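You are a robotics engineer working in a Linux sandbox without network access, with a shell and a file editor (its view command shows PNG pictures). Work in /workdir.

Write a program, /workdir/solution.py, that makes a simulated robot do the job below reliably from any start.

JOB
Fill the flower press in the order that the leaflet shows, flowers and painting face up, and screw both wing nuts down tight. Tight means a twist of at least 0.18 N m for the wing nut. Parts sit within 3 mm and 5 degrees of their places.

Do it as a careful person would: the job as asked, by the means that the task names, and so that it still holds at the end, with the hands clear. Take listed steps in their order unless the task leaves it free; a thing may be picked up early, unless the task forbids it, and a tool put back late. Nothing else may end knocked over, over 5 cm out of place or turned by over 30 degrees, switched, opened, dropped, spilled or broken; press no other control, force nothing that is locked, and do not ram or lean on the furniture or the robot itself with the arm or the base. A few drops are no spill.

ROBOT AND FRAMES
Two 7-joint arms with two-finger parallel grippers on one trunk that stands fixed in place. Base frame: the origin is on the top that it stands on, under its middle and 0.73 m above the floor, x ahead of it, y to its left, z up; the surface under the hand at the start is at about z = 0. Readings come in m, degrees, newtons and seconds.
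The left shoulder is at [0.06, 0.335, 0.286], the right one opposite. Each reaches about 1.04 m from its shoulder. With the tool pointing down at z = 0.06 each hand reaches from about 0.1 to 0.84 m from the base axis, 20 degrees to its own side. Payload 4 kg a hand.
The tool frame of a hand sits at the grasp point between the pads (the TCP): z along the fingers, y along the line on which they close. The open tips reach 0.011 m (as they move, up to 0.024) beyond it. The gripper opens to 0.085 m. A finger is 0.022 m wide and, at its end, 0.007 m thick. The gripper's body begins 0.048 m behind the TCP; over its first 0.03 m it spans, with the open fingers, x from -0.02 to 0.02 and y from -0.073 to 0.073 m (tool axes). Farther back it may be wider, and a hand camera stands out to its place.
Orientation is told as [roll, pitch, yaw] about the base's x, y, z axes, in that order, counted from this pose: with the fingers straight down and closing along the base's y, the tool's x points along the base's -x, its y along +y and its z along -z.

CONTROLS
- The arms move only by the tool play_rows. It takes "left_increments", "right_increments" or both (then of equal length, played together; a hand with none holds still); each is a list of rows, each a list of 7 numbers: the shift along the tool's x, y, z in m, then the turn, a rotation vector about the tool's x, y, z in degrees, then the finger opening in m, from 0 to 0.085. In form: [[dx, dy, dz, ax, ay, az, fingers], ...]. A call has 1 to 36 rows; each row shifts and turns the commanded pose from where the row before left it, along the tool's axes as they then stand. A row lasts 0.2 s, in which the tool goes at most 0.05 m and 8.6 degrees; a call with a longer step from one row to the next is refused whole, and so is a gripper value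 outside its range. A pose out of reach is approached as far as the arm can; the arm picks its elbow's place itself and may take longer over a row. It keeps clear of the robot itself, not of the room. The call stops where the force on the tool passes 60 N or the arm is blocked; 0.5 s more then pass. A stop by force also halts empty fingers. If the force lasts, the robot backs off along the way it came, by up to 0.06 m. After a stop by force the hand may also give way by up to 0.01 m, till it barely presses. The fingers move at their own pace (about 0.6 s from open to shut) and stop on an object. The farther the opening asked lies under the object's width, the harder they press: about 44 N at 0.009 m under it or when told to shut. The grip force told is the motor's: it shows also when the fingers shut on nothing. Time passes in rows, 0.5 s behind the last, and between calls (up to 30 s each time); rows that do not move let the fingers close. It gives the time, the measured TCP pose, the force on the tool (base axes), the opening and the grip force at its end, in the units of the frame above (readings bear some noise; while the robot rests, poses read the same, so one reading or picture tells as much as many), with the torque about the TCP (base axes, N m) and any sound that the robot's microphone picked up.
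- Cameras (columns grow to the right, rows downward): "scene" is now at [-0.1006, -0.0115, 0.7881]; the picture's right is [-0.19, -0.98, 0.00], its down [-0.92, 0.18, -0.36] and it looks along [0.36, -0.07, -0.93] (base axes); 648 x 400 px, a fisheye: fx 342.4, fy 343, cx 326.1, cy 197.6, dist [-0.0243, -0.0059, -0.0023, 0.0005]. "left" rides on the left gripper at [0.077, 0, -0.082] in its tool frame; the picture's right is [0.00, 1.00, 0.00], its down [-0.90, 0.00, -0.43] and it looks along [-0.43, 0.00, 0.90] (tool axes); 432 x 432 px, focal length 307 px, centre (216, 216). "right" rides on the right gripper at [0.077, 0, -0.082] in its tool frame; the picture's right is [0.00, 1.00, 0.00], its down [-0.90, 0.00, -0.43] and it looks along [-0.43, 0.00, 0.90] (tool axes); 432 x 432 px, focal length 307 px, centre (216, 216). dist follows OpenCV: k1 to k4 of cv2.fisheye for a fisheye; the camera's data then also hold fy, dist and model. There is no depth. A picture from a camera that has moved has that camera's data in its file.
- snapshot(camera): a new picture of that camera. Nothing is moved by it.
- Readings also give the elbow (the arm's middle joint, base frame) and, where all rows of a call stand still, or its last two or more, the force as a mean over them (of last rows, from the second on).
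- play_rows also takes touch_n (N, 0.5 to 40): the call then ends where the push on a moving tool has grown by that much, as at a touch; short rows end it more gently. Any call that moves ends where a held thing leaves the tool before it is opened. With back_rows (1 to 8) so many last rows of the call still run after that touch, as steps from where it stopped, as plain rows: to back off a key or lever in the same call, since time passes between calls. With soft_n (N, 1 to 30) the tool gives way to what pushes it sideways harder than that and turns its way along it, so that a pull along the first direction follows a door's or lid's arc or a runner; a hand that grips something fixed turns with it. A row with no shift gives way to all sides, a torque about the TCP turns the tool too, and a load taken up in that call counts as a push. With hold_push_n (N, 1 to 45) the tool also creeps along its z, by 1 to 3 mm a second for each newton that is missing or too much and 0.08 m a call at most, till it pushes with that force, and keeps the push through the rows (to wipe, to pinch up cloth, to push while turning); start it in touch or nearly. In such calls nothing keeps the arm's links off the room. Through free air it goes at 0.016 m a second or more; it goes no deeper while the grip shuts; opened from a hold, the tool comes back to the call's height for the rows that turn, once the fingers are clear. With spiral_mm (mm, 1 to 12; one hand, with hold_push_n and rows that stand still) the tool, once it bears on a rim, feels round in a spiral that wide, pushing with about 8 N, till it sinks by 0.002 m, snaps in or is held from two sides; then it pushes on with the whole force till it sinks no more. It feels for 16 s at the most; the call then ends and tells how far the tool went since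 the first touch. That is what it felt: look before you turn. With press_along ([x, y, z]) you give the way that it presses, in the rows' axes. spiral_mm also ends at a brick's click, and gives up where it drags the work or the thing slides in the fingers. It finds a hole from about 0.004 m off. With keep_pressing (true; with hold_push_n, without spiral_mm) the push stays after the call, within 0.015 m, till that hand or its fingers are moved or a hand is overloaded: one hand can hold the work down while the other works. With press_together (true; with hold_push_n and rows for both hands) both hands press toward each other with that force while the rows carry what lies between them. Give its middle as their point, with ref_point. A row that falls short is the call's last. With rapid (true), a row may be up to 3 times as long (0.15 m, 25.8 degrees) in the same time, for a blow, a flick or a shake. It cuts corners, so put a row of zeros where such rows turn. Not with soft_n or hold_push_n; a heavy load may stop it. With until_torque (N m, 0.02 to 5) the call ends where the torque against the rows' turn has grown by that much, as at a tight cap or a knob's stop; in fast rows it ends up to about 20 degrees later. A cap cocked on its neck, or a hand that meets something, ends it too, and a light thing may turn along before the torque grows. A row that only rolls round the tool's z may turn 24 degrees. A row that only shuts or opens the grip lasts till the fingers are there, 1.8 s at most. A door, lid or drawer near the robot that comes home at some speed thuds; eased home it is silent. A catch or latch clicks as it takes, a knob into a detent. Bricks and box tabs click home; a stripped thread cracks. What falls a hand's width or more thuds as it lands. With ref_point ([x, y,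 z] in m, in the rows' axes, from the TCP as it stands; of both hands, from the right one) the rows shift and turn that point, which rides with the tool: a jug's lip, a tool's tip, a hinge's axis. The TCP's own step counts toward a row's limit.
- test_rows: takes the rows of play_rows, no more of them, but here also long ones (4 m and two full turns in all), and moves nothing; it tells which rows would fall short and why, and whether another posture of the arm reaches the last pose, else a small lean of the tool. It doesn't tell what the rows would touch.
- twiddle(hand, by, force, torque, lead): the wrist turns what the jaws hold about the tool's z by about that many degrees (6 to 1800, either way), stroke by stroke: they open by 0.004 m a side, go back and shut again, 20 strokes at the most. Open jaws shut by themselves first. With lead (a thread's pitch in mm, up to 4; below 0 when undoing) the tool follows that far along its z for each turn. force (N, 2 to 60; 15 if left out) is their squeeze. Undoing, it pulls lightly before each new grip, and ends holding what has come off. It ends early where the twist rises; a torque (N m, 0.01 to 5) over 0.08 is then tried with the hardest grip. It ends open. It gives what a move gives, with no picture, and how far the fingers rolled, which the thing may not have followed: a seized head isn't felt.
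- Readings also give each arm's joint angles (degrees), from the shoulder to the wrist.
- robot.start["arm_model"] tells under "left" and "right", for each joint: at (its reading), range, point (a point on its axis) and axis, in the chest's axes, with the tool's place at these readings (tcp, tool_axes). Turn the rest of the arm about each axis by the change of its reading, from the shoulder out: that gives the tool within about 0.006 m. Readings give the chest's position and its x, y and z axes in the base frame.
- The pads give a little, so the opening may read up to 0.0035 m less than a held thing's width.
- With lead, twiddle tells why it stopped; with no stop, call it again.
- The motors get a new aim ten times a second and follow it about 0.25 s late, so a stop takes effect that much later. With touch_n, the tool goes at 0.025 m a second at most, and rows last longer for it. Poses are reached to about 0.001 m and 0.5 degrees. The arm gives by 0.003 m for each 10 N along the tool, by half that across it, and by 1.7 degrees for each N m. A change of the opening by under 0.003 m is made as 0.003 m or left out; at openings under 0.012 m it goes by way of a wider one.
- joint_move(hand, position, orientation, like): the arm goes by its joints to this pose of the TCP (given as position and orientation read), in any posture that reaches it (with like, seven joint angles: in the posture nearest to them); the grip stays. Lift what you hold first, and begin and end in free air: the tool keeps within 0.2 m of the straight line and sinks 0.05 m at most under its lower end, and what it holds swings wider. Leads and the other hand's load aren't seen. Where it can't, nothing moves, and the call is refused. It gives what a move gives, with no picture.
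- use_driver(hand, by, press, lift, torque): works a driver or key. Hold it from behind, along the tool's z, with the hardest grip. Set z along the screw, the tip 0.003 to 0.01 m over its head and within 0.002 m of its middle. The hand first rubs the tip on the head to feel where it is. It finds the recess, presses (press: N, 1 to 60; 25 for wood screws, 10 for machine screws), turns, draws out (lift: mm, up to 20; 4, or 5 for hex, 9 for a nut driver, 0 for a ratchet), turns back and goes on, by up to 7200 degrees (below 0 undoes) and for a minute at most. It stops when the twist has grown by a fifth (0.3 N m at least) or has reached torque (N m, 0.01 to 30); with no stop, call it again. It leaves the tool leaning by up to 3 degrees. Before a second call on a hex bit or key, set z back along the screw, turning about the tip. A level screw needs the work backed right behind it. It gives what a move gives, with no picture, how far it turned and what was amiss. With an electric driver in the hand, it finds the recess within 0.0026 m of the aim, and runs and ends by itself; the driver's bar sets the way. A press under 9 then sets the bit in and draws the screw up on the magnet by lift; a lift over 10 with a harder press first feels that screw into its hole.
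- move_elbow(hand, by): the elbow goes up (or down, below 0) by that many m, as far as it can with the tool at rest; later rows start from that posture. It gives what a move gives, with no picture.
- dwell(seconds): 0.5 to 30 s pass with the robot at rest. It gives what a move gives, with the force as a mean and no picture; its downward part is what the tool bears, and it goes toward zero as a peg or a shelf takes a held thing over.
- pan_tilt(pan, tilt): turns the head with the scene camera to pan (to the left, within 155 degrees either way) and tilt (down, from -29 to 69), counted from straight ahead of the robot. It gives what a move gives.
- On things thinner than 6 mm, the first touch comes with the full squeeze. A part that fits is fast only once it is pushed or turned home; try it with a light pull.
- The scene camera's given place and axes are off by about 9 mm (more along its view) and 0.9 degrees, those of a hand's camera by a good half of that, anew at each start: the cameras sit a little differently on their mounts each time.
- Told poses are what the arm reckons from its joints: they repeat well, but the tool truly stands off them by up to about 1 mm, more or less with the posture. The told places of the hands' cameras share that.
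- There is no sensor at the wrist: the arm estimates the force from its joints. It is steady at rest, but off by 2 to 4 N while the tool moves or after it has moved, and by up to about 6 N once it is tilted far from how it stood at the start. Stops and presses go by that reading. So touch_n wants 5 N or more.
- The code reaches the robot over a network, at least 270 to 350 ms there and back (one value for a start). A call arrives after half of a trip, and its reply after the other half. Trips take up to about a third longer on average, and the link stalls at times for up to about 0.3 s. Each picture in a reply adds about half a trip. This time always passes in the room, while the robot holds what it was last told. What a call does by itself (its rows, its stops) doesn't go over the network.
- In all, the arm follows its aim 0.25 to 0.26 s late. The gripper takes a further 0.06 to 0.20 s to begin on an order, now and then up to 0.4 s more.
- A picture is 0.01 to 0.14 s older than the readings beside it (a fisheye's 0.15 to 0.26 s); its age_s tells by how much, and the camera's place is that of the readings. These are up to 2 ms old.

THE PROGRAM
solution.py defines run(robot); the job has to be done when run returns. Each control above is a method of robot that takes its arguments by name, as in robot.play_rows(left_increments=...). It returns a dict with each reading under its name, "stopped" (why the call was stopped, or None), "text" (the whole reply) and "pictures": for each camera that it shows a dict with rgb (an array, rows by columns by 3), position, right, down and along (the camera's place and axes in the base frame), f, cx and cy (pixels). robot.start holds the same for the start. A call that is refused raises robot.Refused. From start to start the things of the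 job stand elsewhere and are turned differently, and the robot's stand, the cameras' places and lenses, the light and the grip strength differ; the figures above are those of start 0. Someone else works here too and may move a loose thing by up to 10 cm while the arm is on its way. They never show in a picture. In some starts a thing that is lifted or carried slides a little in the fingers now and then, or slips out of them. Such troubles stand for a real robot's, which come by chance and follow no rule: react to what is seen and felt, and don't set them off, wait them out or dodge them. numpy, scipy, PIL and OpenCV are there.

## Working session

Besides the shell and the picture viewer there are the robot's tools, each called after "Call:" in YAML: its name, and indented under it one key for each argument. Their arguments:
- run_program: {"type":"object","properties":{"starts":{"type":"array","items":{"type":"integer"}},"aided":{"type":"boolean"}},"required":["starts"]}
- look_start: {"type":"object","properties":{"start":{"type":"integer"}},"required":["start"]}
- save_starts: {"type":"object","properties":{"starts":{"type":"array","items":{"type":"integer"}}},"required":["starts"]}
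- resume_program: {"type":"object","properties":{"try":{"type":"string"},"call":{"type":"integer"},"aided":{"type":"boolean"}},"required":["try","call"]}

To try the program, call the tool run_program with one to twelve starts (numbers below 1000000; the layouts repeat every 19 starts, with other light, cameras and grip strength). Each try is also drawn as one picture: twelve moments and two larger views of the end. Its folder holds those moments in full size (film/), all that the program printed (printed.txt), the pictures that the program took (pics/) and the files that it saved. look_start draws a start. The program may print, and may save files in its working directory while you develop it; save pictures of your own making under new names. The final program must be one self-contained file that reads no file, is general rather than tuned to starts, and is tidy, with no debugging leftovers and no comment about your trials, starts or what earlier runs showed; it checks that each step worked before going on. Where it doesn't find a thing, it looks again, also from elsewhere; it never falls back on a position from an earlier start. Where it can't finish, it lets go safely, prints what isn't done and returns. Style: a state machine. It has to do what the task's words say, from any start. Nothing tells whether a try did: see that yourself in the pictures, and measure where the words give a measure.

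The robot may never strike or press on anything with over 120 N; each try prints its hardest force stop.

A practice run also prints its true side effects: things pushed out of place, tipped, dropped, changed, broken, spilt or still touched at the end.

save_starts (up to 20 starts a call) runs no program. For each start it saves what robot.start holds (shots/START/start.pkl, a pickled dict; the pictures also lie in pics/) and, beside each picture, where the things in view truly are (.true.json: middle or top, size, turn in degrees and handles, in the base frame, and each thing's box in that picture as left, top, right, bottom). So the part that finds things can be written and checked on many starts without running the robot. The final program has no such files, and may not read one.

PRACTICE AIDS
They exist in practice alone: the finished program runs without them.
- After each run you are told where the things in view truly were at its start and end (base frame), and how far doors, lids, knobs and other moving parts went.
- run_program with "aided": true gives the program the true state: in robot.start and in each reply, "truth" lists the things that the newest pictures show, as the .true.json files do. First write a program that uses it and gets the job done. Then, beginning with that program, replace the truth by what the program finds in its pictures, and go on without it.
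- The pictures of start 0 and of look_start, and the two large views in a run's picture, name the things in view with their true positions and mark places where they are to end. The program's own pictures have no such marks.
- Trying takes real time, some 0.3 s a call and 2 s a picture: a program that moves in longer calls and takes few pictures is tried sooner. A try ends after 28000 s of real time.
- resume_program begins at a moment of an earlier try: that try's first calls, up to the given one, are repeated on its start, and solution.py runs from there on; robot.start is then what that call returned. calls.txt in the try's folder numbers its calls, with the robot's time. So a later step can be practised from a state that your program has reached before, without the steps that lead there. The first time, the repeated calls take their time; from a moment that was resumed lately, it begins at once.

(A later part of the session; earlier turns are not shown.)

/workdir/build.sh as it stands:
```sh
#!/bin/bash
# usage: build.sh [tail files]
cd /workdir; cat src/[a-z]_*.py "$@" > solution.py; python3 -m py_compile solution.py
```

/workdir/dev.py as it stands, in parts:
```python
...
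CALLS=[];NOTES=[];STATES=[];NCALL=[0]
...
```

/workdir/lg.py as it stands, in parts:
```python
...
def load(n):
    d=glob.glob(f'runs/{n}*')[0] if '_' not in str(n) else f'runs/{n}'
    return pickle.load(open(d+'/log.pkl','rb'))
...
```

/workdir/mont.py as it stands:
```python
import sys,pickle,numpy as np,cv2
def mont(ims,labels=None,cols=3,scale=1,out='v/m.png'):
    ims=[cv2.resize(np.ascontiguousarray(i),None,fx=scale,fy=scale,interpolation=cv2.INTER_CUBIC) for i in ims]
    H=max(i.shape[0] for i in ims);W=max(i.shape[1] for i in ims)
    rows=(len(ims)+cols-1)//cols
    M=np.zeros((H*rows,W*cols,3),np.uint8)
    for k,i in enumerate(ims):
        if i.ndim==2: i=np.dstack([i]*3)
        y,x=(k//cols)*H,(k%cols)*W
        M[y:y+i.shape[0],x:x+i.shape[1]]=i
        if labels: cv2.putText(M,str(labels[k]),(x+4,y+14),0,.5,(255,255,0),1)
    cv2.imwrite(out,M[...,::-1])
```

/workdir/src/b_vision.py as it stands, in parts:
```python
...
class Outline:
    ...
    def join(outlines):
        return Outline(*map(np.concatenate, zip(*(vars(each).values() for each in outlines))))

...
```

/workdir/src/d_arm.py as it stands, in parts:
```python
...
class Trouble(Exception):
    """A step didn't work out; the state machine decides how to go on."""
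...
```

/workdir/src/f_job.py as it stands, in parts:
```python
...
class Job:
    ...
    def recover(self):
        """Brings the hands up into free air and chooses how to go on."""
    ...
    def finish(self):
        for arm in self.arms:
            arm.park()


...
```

Call:
run_program:
  starts: [0,3,5,9,14,18]
  aided: true

```text
start 0: the program ran to its end; ended at 104 s after 31 calls; force stops 0; side effects: none; picture: runs/028_start0/film.png
truly, at the start (base frame, m): flower press base middle [0.294, -0.053, 0.034], turned 75.0 degrees; daisy blotter middle [0.222, 0.18, 0.018], turned -10.0 degrees; corrugated pad middle [0.246, -0.199, 0.018], turned -5.0 degrees; fern blotter middle [0.249, 0.337, 0.018], turned -10.0 degrees; corrugated pad middle [0.239, -0.279, 0.018], turned -5.0 degrees; pansy blotter middle [0.208, 0.101, 0.018], turned -10.0 degrees; corrugated pad middle [0.232, -0.358, 0.018], turned -5.0 degrees; poppy blotter middle [0.235, 0.258, 0.018], turned -10.0 degrees; corrugated pad middle [0.225, -0.438, 0.018], turned -5.0 degrees; painted top board middle [0.425, -0.031, 0.006], turned 93.0 degrees; steel washer middle [0.377, 0.096, 0.022], turned 107.0 degrees; steel washer middle [0.362, -0.328, 0.022], turned 124.0 degrees; wing nut middle [0.359, 0.153, 0.03], turned 107.0 degrees; wing nut middle [0.395, -0.378, 0.03], turned 124.0 degrees; peg block middle [0.368, 0.125, 0.013], turned -73.0 degrees; leaflet middle [0.62, -0.113, 0.133], turned -88.0 degrees
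truly, at the end (base frame, m): flower press base middle [0.294, -0.053, 0.034], turned 75.0 degrees; daisy blotter middle [0.222, 0.18, 0.018], turned -10.0 degrees; corrugated pad middle [0.246, -0.199, 0.018], turned -5.0 degrees; fern blotter middle [0.249, 0.337, 0.018], turned -10.0 degrees; corrugated pad middle [0.239, -0.279, 0.018], turned -5.0 degrees; pansy blotter middle [0.208, 0.101, 0.018], turned -10.0 degrees; corrugated pad middle [0.232, -0.358, 0.018], turned -5.0 degrees; poppy blotter middle [0.235, 0.258, 0.018], turned -10.0 degrees; corrugated pad middle [0.225, -0.438, 0.018], turned -5.0 degrees; painted top board middle [0.425, -0.031, 0.006], turned 93.0 degrees; steel washer middle [0.377, 0.096, 0.022], turned 107.0 degrees; wing nut middle [0.359, 0.153, 0.03], turned 107.0 degrees; rim ring middle [0.363, -0.675, 0.007], turned -90.0 degrees; picture card middle [0.398, -0.82, 0.055], turned -90.0 degrees; teal painting smock middle [0.499, 0.783, 0.024], its own corners (two of the hem, then the upper outer ends) [[0.512, 0.879, 0.005], [0.587, 0.697, 0.003], [0.523, 0.74, 0.008], [0.444, 0.778, 0.003]], the middle of its top edge [0.564, 0.807, 0.001], 20% lying open; spindle knob middle [0.263, -0.84, 0.012], turned 90.0 degrees
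r n0 [60 50  0] n0 swept F3
l n0 [ 80   0 -35] n0 swept F2

start 3: the program crashed; ended at 111 s after 44 calls; force stops 0; side effects: none; picture: runs/028_start3/film.png
truly, at the start (base frame, m): flower press base middle [0.2, 0.195, 0.034], turned 128.0 degrees; daisy blotter middle [0.266, 0.425, 0.018], turned -7.0 degrees; corrugated pad middle [0.268, -0.032, 0.018], turned -15.0 degrees; fern blotter middle [0.284, 0.584, 0.018], turned -7.0 degrees; corrugated pad middle [0.247, -0.11, 0.018], turned -15.0 degrees; pansy blotter middle [0.256, 0.345, 0.018], turned -7.0 degrees; corrugated pad middle [0.226, -0.187, 0.018], turned -15.0 degrees; poppy blotter middle [0.275, 0.504, 0.018], turned -7.0 degrees; corrugated pad middle [0.206, -0.264, 0.018], turned -15.0 degrees; painted top board middle [0.382, 0.15, 0.006], turned -47.0 degrees; steel washer middle [0.424, 0.371, 0.022], turned 100.0 degrees; steel washer middle [0.422, -0.027, 0.022], turned 106.0 degrees; wing nut middle [0.413, 0.43, 0.03], turned 100.0 degrees; wing nut middle [0.439, -0.084, 0.03], turned 106.0 degrees; peg block middle [0.431, -0.056, 0.013], turned -74.0 degrees; peg block middle [0.418, 0.4, 0.013], turned -80.0 degrees
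truly, at the end (base frame, m): flower press base middle [0.2, 0.195, 0.034], turned 128.0 degrees; daisy blotter middle [0.266, 0.425, 0.018], turned -7.0 degrees; corrugated pad middle [0.268, -0.032, 0.018], turned -15.0 degrees; fern blotter middle [0.284, 0.584, 0.018], turned -7.0 degrees; corrugated pad middle [0.247, -0.11, 0.018], turned -15.0 degrees; pansy blotter middle [0.256, 0.345, 0.018], turned -7.0 degrees; corrugated pad middle [0.226, -0.187, 0.018], turned -15.0 degrees; poppy blotter middle [0.275, 0.504, 0.018], turned -7.0 degrees; corrugated pad middle [0.206, -0.264, 0.018], turned -15.0 degrees; painted top board middle [0.382, 0.15, 0.006], turned -47.0 degrees; steel washer middle [0.424, 0.371, 0.022], turned 100.0 degrees; wing nut middle [0.413, 0.43, 0.03], turned 100.0 degrees; drying rest middle [0.27, 0.465, 0.008], turned -97.0 degrees; peg block middle [0.418, 0.4, 0.013], turned -80.0 degrees; drying rest middle [0.237, -0.148, 0.008], turned -105.0 degrees; leaflet middle [0.585, 0.224, 0.133], turned -90.0 degrees
r n0 [60 50  0] n0 swept F4
Traceback (most recent call last):
  File "solution.py", line 1950, in run
    j.plan_turning(); a=j.turning.arm; h=j.other(a); o+='%s n%d'%(a.name[0],len(why))
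    ~~~~~~~~~~~~~~^^
  File "solution.py", line 1875, in g
    try: return f(self,*a)
                ~^^^^^^^^^
  File "solution.py", line 1675, in plan_turning
    raise Trouble("no arm can turn the nut")
<run_path>.Trouble: no arm can turn the nut

During handling of the above exception, another exception occurred:

Traceback (most recent call last):
  File "solution.py", line 1957, in run
    o+=' !!%r'%e; j.trouble=Trouble(); j.recover(); j.finish()
                                       ~~~~~~~~~^^
  File "solution.py", line 1875, in g
    try: return f(self,*a)
                ~^^^^^^^^^
  File "solution.py", line 1790, in recover
    arm.go(at_height(arm.aim, max(arm.aim[2, 3], 0.15)))
    ~~~~~~^^^^^^^^^^^^^^^^^^^^^^^^^^^^^^^^^^^^^^^^^^^^^^
  File "solution.py", line 1018, in go
    raise Trouble(f"the {self.name} arm doesn't reach its goal")
<run_path>.Trouble: the right arm doesn't reach its goal

start 5: the program ran to its end; ended at 113 s after 32 calls; force stops 0; side effects: none; picture: runs/028_start5/film.png
truly, at the start (base frame, m): flower press base middle [0.196, 0.06, 0.034], turned 161.0 degrees; daisy blotter middle [0.302, 0.257, 0.018], turned 22.0 degrees; corrugated pad middle [0.315, -0.158, 0.018], turned -5.0 degrees; fern blotter middle [0.243, 0.406, 0.018], turned 22.0 degrees; corrugated pad middle [0.308, -0.238, 0.018], turned -5.0 degrees; pansy blotter middle [0.332, 0.183, 0.018], turned 22.0 degrees; corrugated pad middle [0.302, -0.318, 0.018], turned -5.0 degrees; poppy blotter middle [0.273, 0.332, 0.018], turned 22.0 degrees; corrugated pad middle [0.295, -0.397, 0.018], turned -5.0 degrees; painted top board middle [0.393, -0.009, 0.006], turned -172.0 degrees; steel washer middle [0.472, 0.108, 0.022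], turned 87.0 degrees; steel washer middle [0.46, -0.141, 0.022], turned 88.0 degrees; wing nut middle [0.476, 0.168, 0.03], turned 87.0 degrees; wing nut middle [0.457, -0.201, 0.03], turned 88.0 degrees; drying rest middle [0.288, 0.294, 0.008], turned -68.0 degrees; peg block middle [0.474, 0.138, 0.013], turned -93.0 degrees
truly, at the end (base frame, m): flower press base middle [0.196, 0.06, 0.034], turned 161.0 degrees; daisy blotter middle [0.302, 0.257, 0.018], turned 22.0 degrees; corrugated pad middle [0.315, -0.158, 0.018], turned -5.0 degrees; fern blotter middle [0.243, 0.406, 0.018], turned 22.0 degrees; corrugated pad middle [0.308, -0.238, 0.018], turned -5.0 degrees; pansy blotter middle [0.332, 0.183, 0.018], turned 22.0 degrees; corrugated pad middle [0.302, -0.318, 0.018], turned -5.0 degrees; poppy blotter middle [0.273, 0.332, 0.018], turned 22.0 degrees; corrugated pad middle [0.295, -0.397, 0.018], turned -5.0 degrees; painted top board middle [0.393, -0.009, 0.006], turned -172.0 degrees; steel washer middle [0.472, 0.108, 0.022], turned 87.0 degrees; wing nut middle [0.476, 0.168, 0.03], turned 87.0 degrees; picture card middle [0.348, -0.72, 0.055], turned -90.0 degrees; picture card middle [0.398, -0.72, 0.055], turned -90.0 degrees; rim ring middle [0.363, -0.575, 0.007], turned -90.0 degrees; picture card middle [0.398, -0.8, 0.055], turned -90.0 degrees
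l n0 [100   0 -35] n0 swept F2
l n0 [-60  50   0] n0 swept F3

start 9: the program ran to its end; ended at 117 s after 32 calls; force stops 0; side effects: none; picture: runs/028_start9/film.png
truly, at the start (base frame, m): flower press base middle [0.343, -0.173, 0.034], turned 91.0 degrees; daisy blotter middle [0.212, 0.068, 0.018], turned 18.0 degrees; corrugated pad middle [0.204, -0.305, 0.018], turned 16.0 degrees; fern blotter middle [0.163, 0.22, 0.018], turned 18.0 degrees; corrugated pad middle [0.226, -0.382, 0.018], turned 16.0 degrees; pansy blotter middle [0.237, -0.008, 0.018], turned 18.0 degrees; corrugated pad middle [0.247, -0.459, 0.018], turned 16.0 degrees; poppy blotter middle [0.187, 0.144, 0.018], turned 18.0 degrees; corrugated pad middle [0.269, -0.536, 0.018], turned 16.0 degrees; painted top board middle [0.447, -0.232, 0.006], turned 95.0 degrees; steel washer middle [0.414, -0.041, 0.022], turned 76.0 degrees; steel washer middle [0.415, -0.439, 0.022], turned 92.0 degrees; wing nut middle [0.429, 0.017, 0.03], turned 76.0 degrees; wing nut middle [0.417, -0.499, 0.03], turned 92.0 degrees; peg block middle [0.416, -0.469, 0.013], turned -88.0 degrees; leaflet middle [0.619, -0.226, 0.133], turned -93.0 degrees
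truly, at the end (base frame, m): flower press base middle [0.343, -0.173, 0.034], turned 91.0 degrees; daisy blotter middle [0.212, 0.068, 0.018], turned 18.0 degrees; corrugated pad middle [0.204, -0.305, 0.018], turned 16.0 degrees; fern blotter middle [0.163, 0.22, 0.018], turned 18.0 degrees; corrugated pad middle [0.226, -0.382, 0.018], turned 16.0 degrees; pansy blotter middle [0.237, -0.008, 0.018], turned 18.0 degrees; corrugated pad middle [0.247, -0.459, 0.018], turned 16.0 degrees; poppy blotter middle [0.187, 0.144, 0.018], turned 18.0 degrees; corrugated pad middle [0.269, -0.536, 0.018], turned 16.0 degrees; painted top board middle [0.447, -0.232, 0.006], turned 95.0 degrees; steel washer middle [0.414, -0.041, 0.022], turned 76.0 degrees; wing nut middle [0.429, 0.017, 0.03], turned 76.0 degrees; wing nut middle [0.417, -0.499, 0.03], turned 92.0 degrees; teal painting smock middle [0.499, 0.683, 0.024], its own corners (two of the hem, then the upper outer ends) [[0.512, 0.779, 0.005], [0.587, 0.597, 0.003], [0.523, 0.64, 0.008], [0.444, 0.678, 0.003]], the middle of its top edge [0.564, 0.707, 0.001], 20% lying open; rim ring middle [0.363, -0.775, 0.007], turned -90.0 degrees; peg block middle [0.416, -0.469, 0.013], turned -88.0 degrees
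r n0 [60 50  0] n0 swept F3
l n0 [-160    0  -35] n0 swept F1

start 14: the program ran to its end; ended at 97 s after 28 calls; force stops 0; side effects: none; picture: runs/028_start14/film.png
truly, at the start (base frame, m): flower press base middle [0.177, -0.181, 0.034], turned 170.0 degrees; daisy blotter middle [0.203, 0.093, 0.018], turned -22.0 degrees; corrugated pad middle [0.307, -0.349, 0.018], turned -4.0 degrees; fern blotter middle [0.262, 0.241, 0.018], turned -22.0 degrees; corrugated pad middle [0.301, -0.428, 0.018], turned -4.0 degrees; pansy blotter middle [0.173, 0.019, 0.018], turned -22.0 degrees; corrugated pad middle [0.295, -0.508, 0.018], turned -4.0 degrees; poppy blotter middle [0.232, 0.167, 0.018], turned -22.0 degrees; corrugated pad middle [0.289, -0.588, 0.018], turned -4.0 degrees; painted top board middle [0.417, -0.126, 0.006], turned -14.0 degrees; steel washer middle [0.492, 0.02, 0.022], turned 64.0 degrees; steel washer middle [0.446, -0.248, 0.022], turned 91.0 degrees; wing nut middle [0.518, 0.074, 0.03], turned 64.0 degrees; wing nut middle [0.447, -0.308, 0.03], turned 91.0 degrees; peg block middle [0.505, 0.047, 0.013], turned -116.0 degrees; drying rest middle [0.217, 0.13, 0.008], turned -112.0 degrees
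truly, at the end (base frame, m): flower press base middle [0.177, -0.181, 0.034], turned 170.0 degrees; daisy blotter middle [0.203, 0.093, 0.018], turned -22.0 degrees; corrugated pad middle [0.307, -0.349, 0.018], turned -4.0 degrees; fern blotter middle [0.262, 0.241, 0.018], turned -22.0 degrees; corrugated pad middle [0.301, -0.428, 0.018], turned -4.0 degrees; pansy blotter middle [0.173, 0.019, 0.018], turned -22.0 degrees; corrugated pad middle [0.295, -0.508, 0.018], turned -4.0 degrees; poppy blotter middle [0.232, 0.167, 0.018], turned -22.0 degrees; corrugated pad middle [0.289, -0.588, 0.018], turned -4.0 degrees; painted top board middle [0.417, -0.126, 0.006], turned -14.0 degrees; steel washer middle [0.492, 0.02, 0.022], turned 64.0 degrees; steel washer middle [0.446, -0.248, 0.022], turned 91.0 degrees; wing nut middle [0.518, 0.074, 0.03], turned 64.0 degrees; teal painting smock middle [0.499, 0.683, 0.024], its own corners (two of the hem, then the upper outer ends) [[0.512, 0.779, 0.005], [0.587, 0.597, 0.003], [0.523, 0.64, 0.008], [0.444, 0.678, 0.003]], the middle of its top edge [0.564, 0.707, 0.001], 20% lying open; drying rest middle [0.298, -0.468, 0.008], turned -94.0 degrees; rim ring middle [0.363, -0.775, 0.007], turned -90.0 degrees
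l n0 NONE n0 swept F1
l n0 [-60  50   0] n0 swept F2

start 18: the program ran to its end; ended at 126 s after 35 calls; force stops 0; side effects: none; picture: runs/028_start18/film.png
truly, at the start (base frame, m): flower press base middle [0.264, 0.305, 0.034], turned -131.0 degrees; daisy blotter middle [0.261, 0.546, 0.018], turned 13.0 degrees; corrugated pad middle [0.155, 0.117, 0.018], turned 11.0 degrees; fern blotter middle [0.223, 0.701, 0.018], turned 13.0 degrees; corrugated pad middle [0.17, 0.039, 0.018], turned 11.0 degrees; pansy blotter middle [0.279, 0.468, 0.018], turned 13.0 degrees; corrugated pad middle [0.186, -0.04, 0.018], turned 11.0 degrees; poppy blotter middle [0.242, 0.624, 0.018], turned 13.0 degrees; corrugated pad middle [0.201, -0.118, 0.018], turned 11.0 degrees; painted top board middle [0.399, 0.308, 0.006], turned 84.0 degrees; steel washer middle [0.427, 0.437, 0.022], turned 105.0 degrees; steel washer middle [0.343, -0.004, 0.022], turned 71.0 degrees; wing nut middle [0.411, 0.495, 0.03], turned 105.0 degrees; wing nut middle [0.323, -0.061, 0.03], turned 71.0 degrees; peg block middle [0.333, -0.032, 0.013], turned -109.0 degrees; peg block middle [0.419, 0.466, 0.013], turned -75.0 degrees
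truly, at the end (base frame, m): flower press base middle [0.264, 0.305, 0.034], turned -131.0 degrees; daisy blotter middle [0.261, 0.546, 0.018], turned 13.0 degrees; corrugated pad middle [0.155, 0.117, 0.018], turned 11.0 degrees; fern blotter middle [0.223, 0.701, 0.018], turned 13.0 degrees; corrugated pad middle [0.17, 0.039, 0.018], turned 11.0 degrees; pansy blotter middle [0.279, 0.468, 0.018], turned 13.0 degrees; corrugated pad middle [0.186, -0.04, 0.018], turned 11.0 degrees; poppy blotter middle [0.242, 0.624, 0.018], turned 13.0 degrees; corrugated pad middle [0.201, -0.118, 0.018], turned 11.0 degrees; painted top board middle [0.399, 0.308, 0.006], turned 84.0 degrees; steel washer middle [0.427, 0.437, 0.022], turned 105.0 degrees; wing nut middle [0.411, 0.495, 0.03], turned 105.0 degrees; picture card middle [0.348, -0.55, 0.055], turned -90.0 degrees; picture card middle [0.298, -0.55, 0.055], turned -90.0 degrees; picture card middle [0.348, -0.47, 0.055], turned -90.0 degrees; picture card middle [0.298, -0.47, 0.055], turned -90.0 degrees
l n0 [  0 -20  25] n0 swept F1
r n0 [180 -20  25] n0 swept F2
```

```bash
cd /workdir && cut -c1-330 runs/028_start3/why.txt | head -12; grep -n "^#\|reach\|short\|clear\|joint angles" runs/028_start3/replies.txt | grep -v "left_joint" | tail -32 | cut -c1-230; ls runs/028_start3/pics runs/028_start0/pics; python3 - <<'E'
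from mont import mont
import glob,cv2
ims=[]
for s in (0,5,9,18):
    for f in sorted(glob.glob(f'runs/028_start{s}/pics/*scene.png'))[-2:]: ims.append(cv2.imread(f)[...,::-1])
mont(ims,None,3,.8)
E
```

```text
=====
runs/028_start0/pics:
000_left.json
000_left.png
000_right.json
000_right.png
000_scene.json
000_scene.png
005_scene.json
005_scene.png
006_scene.json
006_scene.png
018_scene.json
018_scene.png
037_scene.json
037_scene.png

runs/028_start3/pics:
000_left.json
000_left.png
000_right.json
000_right.png
000_scene.json
000_scene.png
007_scene.json
007_scene.png
008_scene.json
008_scene.png
020_scene.json
020_scene.pnggrep: runs/028_start3/replies.txt: No such file or directory
```

View /workdir/v/m.png

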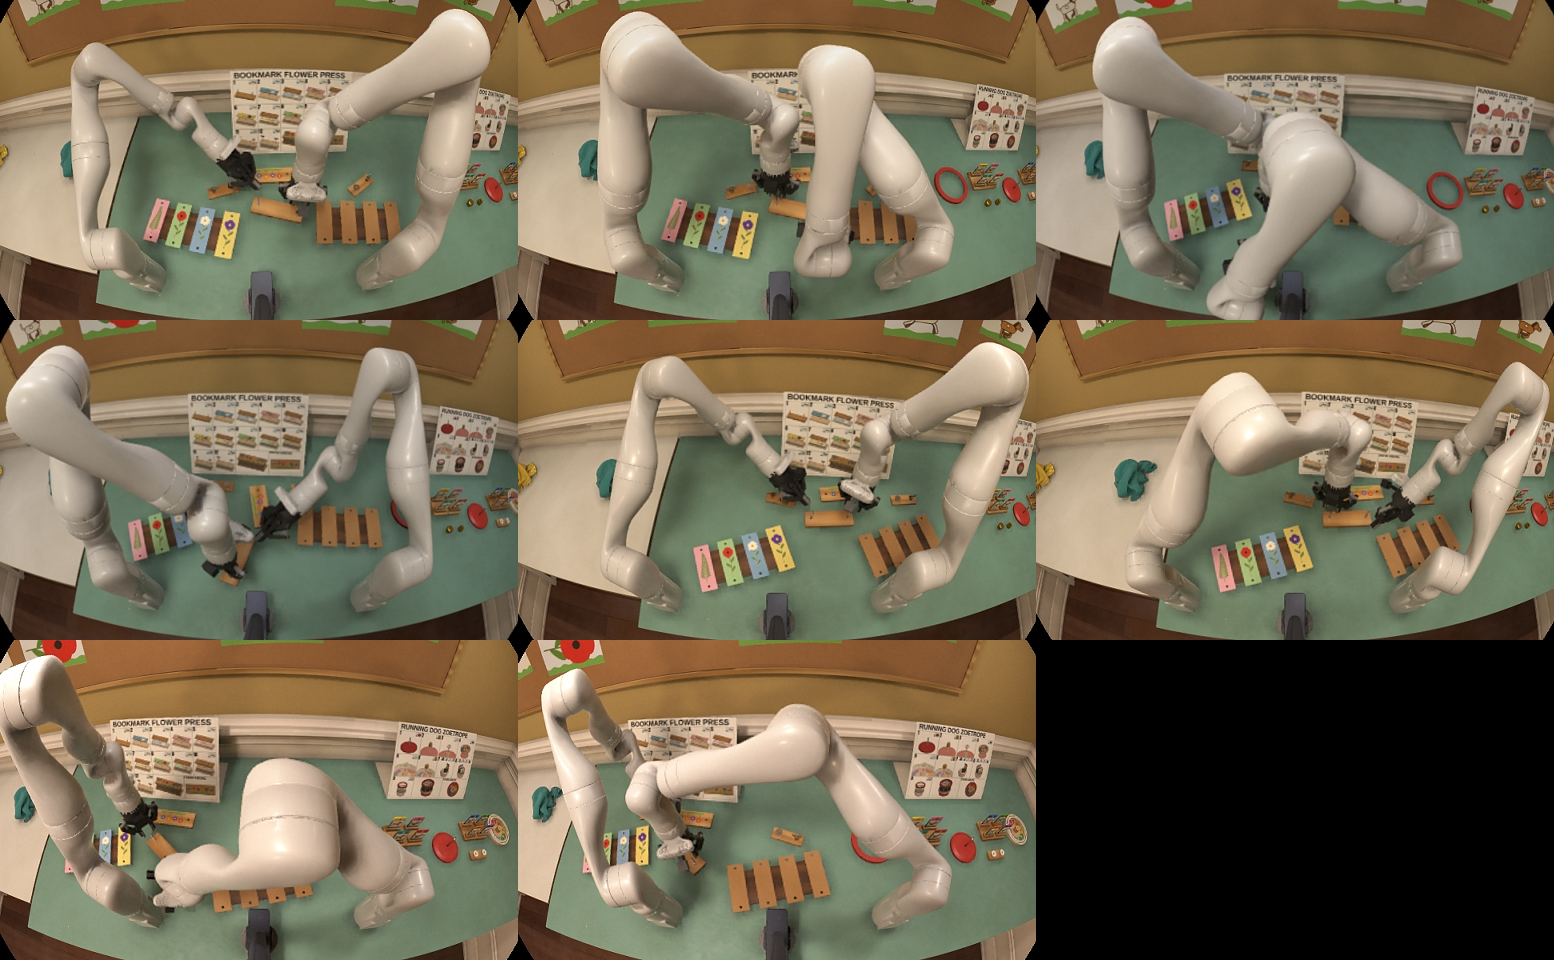

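```bash
cd /workdir && python3 - <<'E'
s=open('x8.py').read()
s=s.replace("o+=' !!%r'%e; j.trouble=Trouble(); j.recover(); j.finish()","o+=' !!%r'%e; W.write('\\n'.join(why)); open('replies.txt','w').write('\\n'.join(CALLS)); print(o); return")
open('x8.py','w').write(s)
E
./build.sh dev.py x8.py
```

```text
(no output)
```

Call:
run_program:
  starts: [3,10]
  aided: true

```text
start 3: the program ran to its end; ended at 102 s after 38 calls; force stops 0; side effects: none; picture: runs/029_start3/film.png
truly, at the start (base frame, m): flower press base middle [0.2, 0.195, 0.034], turned 128.0 degrees; daisy blotter middle [0.266, 0.425, 0.018], turned -7.0 degrees; corrugated pad middle [0.268, -0.032, 0.018], turned -15.0 degrees; fern blotter middle [0.284, 0.584, 0.018], turned -7.0 degrees; corrugated pad middle [0.247, -0.11, 0.018], turned -15.0 degrees; pansy blotter middle [0.256, 0.345, 0.018], turned -7.0 degrees; corrugated pad middle [0.226, -0.187, 0.018], turned -15.0 degrees; poppy blotter middle [0.275, 0.504, 0.018], turned -7.0 degrees; corrugated pad middle [0.206, -0.264, 0.018], turned -15.0 degrees; painted top board middle [0.382, 0.15, 0.006], turned -47.0 degrees; steel washer middle [0.424, 0.371, 0.022], turned 100.0 degrees; steel washer middle [0.422, -0.027, 0.022], turned 106.0 degrees; wing nut middle [0.413, 0.43, 0.03], turned 100.0 degrees; wing nut middle [0.439, -0.084, 0.03], turned 106.0 degrees; peg block middle [0.431, -0.056, 0.013], turned -74.0 degrees; peg block middle [0.418, 0.4, 0.013], turned -80.0 degrees
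truly, at the end (base frame, m): flower press base middle [0.2, 0.195, 0.034], turned 128.0 degrees; daisy blotter middle [0.266, 0.425, 0.018], turned -7.0 degrees; fern blotter middle [0.284, 0.584, 0.018], turned -7.0 degrees; pansy blotter middle [0.256, 0.345, 0.018], turned -7.0 degrees; corrugated pad middle [0.226, -0.187, 0.018], turned -15.0 degrees; poppy blotter middle [0.275, 0.504, 0.018], turned -7.0 degrees; painted top board middle [0.382, 0.15, 0.006], turned -47.0 degrees; steel washer middle [0.424, 0.371, 0.022], turned 100.0 degrees; wing nut middle [0.413, 0.43, 0.03], turned 100.0 degrees; drying rest middle [0.27, 0.465, 0.008], turned -97.0 degrees; peg block middle [0.418, 0.4, 0.013], turned -80.0 degrees; drying rest middle [0.237, -0.148, 0.008], turned -105.0 degrees; peg block middle [0.431, -0.056, 0.013], turned -74.0 degrees; leaflet middle [0.585, 0.224, 0.133], turned -90.0 degrees
r n0 [60 50  0] n0 swept F4
 !!Trouble('no arm can turn the nut')

start 10: the program ran to its end; ended at 82 s after 30 calls; force stops 0; side effects: none; picture: runs/029_start10/film.png
truly, at the start (base frame, m): flower press base middle [0.178, 0.185, 0.034], turned 152.0 degrees; daisy blotter middle [0.239, 0.457, 0.018], turned -15.0 degrees; corrugated pad middle [0.252, 0.044, 0.018], turned -24.0 degrees; fern blotter middle [0.281, 0.611, 0.018], turned -15.0 degrees; corrugated pad middle [0.219, -0.029, 0.018], turned -24.0 degrees; pansy blotter middle [0.218, 0.38, 0.018], turned -15.0 degrees; corrugated pad middle [0.186, -0.102, 0.018], turned -24.0 degrees; poppy blotter middle [0.26, 0.534, 0.018], turned -15.0 degrees; corrugated pad middle [0.154, -0.175, 0.018], turned -24.0 degrees; painted top board middle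 [0.393, 0.232, 0.006], turned 22.0 degrees; steel washer middle [0.412, 0.457, 0.022], turned 92.0 degrees; steel washer middle [0.387, 0.022, 0.022], turned 77.0 degrees; wing nut middle [0.41, 0.517, 0.03], turned 92.0 degrees; wing nut middle [0.373, -0.036, 0.03], turned 77.0 degrees; peg block middle [0.38, -0.007, 0.013], turned -103.0 degrees; drying rest middle [0.203, -0.065, 0.008], turned -114.0 degrees
truly, at the end (base frame, m): flower press base middle [0.178, 0.185, 0.034], turned 152.0 degrees; daisy blotter middle [0.239, 0.457, 0.018], turned -15.0 degrees; corrugated pad middle [0.252, 0.044, 0.018], turned -24.0 degrees; fern blotter middle [0.281, 0.611, 0.018], turned -15.0 degrees; pansy blotter middle [0.218, 0.38, 0.018], turned -15.0 degrees; poppy blotter middle [0.26, 0.534, 0.018], turned -15.0 degrees; painted top board middle [0.393, 0.232, 0.006], turned 22.0 degrees; steel washer middle [0.412, 0.457, 0.022], turned 92.0 degrees; wing nut middle [0.41, 0.517, 0.03], turned 92.0 degrees; drying rest middle [0.25, 0.496, 0.008], turned -105.0 degrees; peg block middle [0.411, 0.487, 0.013], turned -88.0 degrees; peg block middle [0.38, -0.007, 0.013], turned -103.0 degrees
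r n0 NONE n0 swept F1
 !!Trouble('no arm can turn the nut')
```

```bash
cd /workdir && for s in 3 10; do echo == $s; cut -c1-300 runs/029_start$s/why.txt | grep -v "^$" | head -9;  grep "^#\|reach\|short\|clear\|joint angles\|right_pos\|right_ori" runs/029_start$s/replies.txt | grep -v "left_joint" | tail -22 | head -12 | cut -c1-200; done; python3 - <<'E'
import pickle,numpy as np
d=pickle.load(open('shots/0/start.pkl','rb'))
print(d['arm_model']['left'])
E
```

```text
== 3
=====
right hand would fall short: row 10, 11, 12, 13, 14, 15, 16, 17, 18, 19, 20, 21, 22, 23, 24, 25, 26 (row 10: the arm would meet the other arm; short by 0.0 m and 8.0 degrees; another posture of the arm reaches the last pose)
right hand would fall short: row 7, 8, 9, 10, 11, 12, 13, 14, 15, 16, 17, 18, 19, 20, 21, 22, 23, 24, 25, 26 (row 7: the arm would meet the other arm; short by 0.0 m and 5.0 degrees; another posture of the arm reaches the last pose)
right hand would fall short: row 12, 13, 14, 15, 16, 17, 18, 19, 20, 21, 22, 23, 24, 25, 26 (row 12: the arm would meet the other arm; short by 0.0 m and 4.0 degrees; another posture of the arm reaches the last pose)
right hand would fall short: row 15, 16, 17, 18, 19, 20, 21, 22, 23, 24, 25, 26 (row 15: the arm would meet the other arm; short by 0.0 m and 8.0 degrees; no clear posture reaches the last pose from here; it does with the tool turned by [-1.0, 15.0, 0.0] degrees about the base axes)
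right hand would fall short: row 5, 6, 7, 8, 9, 10, 11, 12, 13, 14, 15, 16, 17, 18, 19, 20, 21, 22, 23, 24, 25, 26 (row 5: the arm would meet the other arm; short by 0.0 m and 8.0 degrees; another posture of the arm reaches the last pose)
right hand would fall short: row 17, 18, 19, 20, 21, 22, 23, 24, 25, 26 (row 17: the arm would meet the other arm; short by 0.0 m and 3.0 degrees; no clear posture reaches the last pose from here; it does with the tool turned by [5.0, 14.0, 0.0] degrees about the base axes)
right hand would fall short: row 15 (row 15: the arm would meet the other arm; short by 0.0 m and 3.0 degrees; no clear posture reaches the last pose from here; it does with the tool turned by [1.0, 15.0, 0.0] degrees about the base axes)
right_orientation: [0.0, 0.0, 167.0]
right_joint angles: [97.6, 51.1, 35.8, 73.3, -30.1, 64.9, -72.5]
#29 plan_turning test_rows {'right_increments': 26}
right hand would fall short: row 15, 16, 17, 18, 19, 20, 21, 22, 23, 24, 25, 26 (row 15: the arm would meet the other arm; short by 0.0 m and 8.0 degrees; no clear posture reaches the last pose from h
#30 plan_turning test_rows {'right_increments': 10}
every row is in reach
#31 plan_turning play_rows {'right_increments': 14}
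right_position: [0.161, 0.2444, 0.1012]
right_orientation: [0.1, 0.1, -112.7]
right_joint angles: [88.9, 48.2, 17.4, 73.1, -14.6, 60.8, -2.5]
#32 plan_turning test_rows {'right_increments': 26}
right hand would fall short: row 5, 6, 7, 8, 9, 10, 11, 12, 13, 14, 15, 16, 17, 18, 19, 20, 21, 22, 23, 24, 25, 26 (row 5: the arm would meet the other arm; short by 0.0 m and 8.0 degrees; another pos
== 10
=====
right hand would fall short: row 7, 8, 9, 10, 11, 12, 13, 14, 15, 16, 17, 18, 19, 20, 21, 22, 23, 24, 25, 26 (row 7: the arm would meet the other arm; short by 0.0 m and 8.0 degrees; another posture of the arm reaches the last pose)
right hand would fall short: row 4, 5, 6, 7, 8, 9, 10, 11, 12, 13, 14, 15, 16, 17, 18, 19, 20, 21, 22, 23, 24, 25, 26 (row 4: the arm would meet the other arm; short by 0.0 m and 7.0 degrees; another posture of the arm reaches the last pose)
right hand would fall short: row 9, 10, 11, 12, 13, 14, 15, 16, 17, 18, 19, 20, 21, 22, 23, 24, 25, 26 (row 9: the arm would meet the other arm; short by 0.0 m and 6.0 degrees; another posture of the arm reaches the last pose)
right hand would fall short: row 12, 13, 14, 15, 16, 17, 18, 19, 20, 21, 22, 23, 24, 25, 26 (row 12: the arm would meet the other arm; short by 0.0 m and 8.0 degrees; another posture of the arm reaches the last pose)
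right hand would fall short: row 10 (row 10: the arm would meet the other arm; short by 0.002 m and 8.0 degrees; no clear posture reaches the last pose from here; it does with the tool turned by [5.0, 14.0, 0.0] degrees about the base axes)
right hand would fall short: row 14, 15, 16, 17, 18, 19, 20, 21, 22, 23, 24, 25, 26 (row 14: the arm would meet the other arm; short by 0.0 m and 5.0 degrees; no clear posture reaches the last pose from here; it does with the tool turned by [4.0, 15.0, 0.0] degrees about the base axes)
right hand would fall short: row 12, 13, 14, 15 (row 12: the arm would meet the other arm; short by 0.0 m and 3.0 degrees; no clear posture reaches the last pose from here; it does with the tool turned by [0.0, 15.0, 0.0] degrees about the base axes)
#20 plan_turning test_rows {'right_increments': 26}
right hand would fall short: row 9, 10, 11, 12, 13, 14, 15, 16, 17, 18, 19, 20, 21, 22, 23, 24, 25, 26 (row 9: the arm would meet the other arm; short by 0.0 m and 6.0 degrees; another posture of the 
#21 plan_turning test_rows {'right_increments': 3}
every row is in reach
#22 plan_turning play_rows {'right_increments': 7}
right_position: [0.1238, 0.2134, 0.0999]
right_orientation: [-0.1, 0.0, 170.4]
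right_joint angles: [100.7, 46.1, 31.6, 82.5, -26.3, 58.7, -72.9]
#23 plan_turning test_rows {'right_increments': 26}
right hand would fall short: row 12, 13, 14, 15, 16, 17, 18, 19, 20, 21, 22, 23, 24, 25, 26 (row 12: the arm would meet the other arm; short by 0.0 m and 8.0 degrees; another posture of the arm reache
#24 plan_turning test_rows {'right_increments': 10}
right hand would fall short: row 10 (row 10: the arm would meet the other arm; short by 0.002 m and 8.0 degrees; no clear posture reaches the last pose from here; it does with the tool turned by [5.0,
{'at': [-3.9, 23.24, -44.92, 88.47, 16.72, 75.26, 136.98], 'range': [[-175.0, 175.0], [-126.0, 126.0], [-175.0, 175.0], [2.0, 145.0], [-175.0, 175.0], [-117.0, 117.0], [-175.0, 175.0]], 'point': [[0.06, 0.33, -0.1283], [0.0596, 0.3354, 0.0], [0.142, 0.3474, 0.1933], [0.221, 0.3482, 0.3884], [0.3647, 0.206, 0.3371], [0.4395, 0.1361, 0.3101], [0.4393, 0.1359, 0.1427]], 'axis': [[0.0, 0.0, -1.0], [-0.068, 0.9977, 0.0], [0.3937, 0.0268, 0.9188], [0.5991, 0.7506, -0.2787], [0.7074, -0.6593, -0.2548], [0.6817, 0.7316, -0.0004], [-0.0006, 0.0, -1.0]], 'slides': [False, False, False, False, False, False, False], 'tcp': [0.4392, 0.1359, 0.0006], 'tool_axes': [[-1.0, -0.0008, 0.0006], [-0.0008, 1.0, 0.0], [-0.0006, 0.0, -1.0]]}
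```

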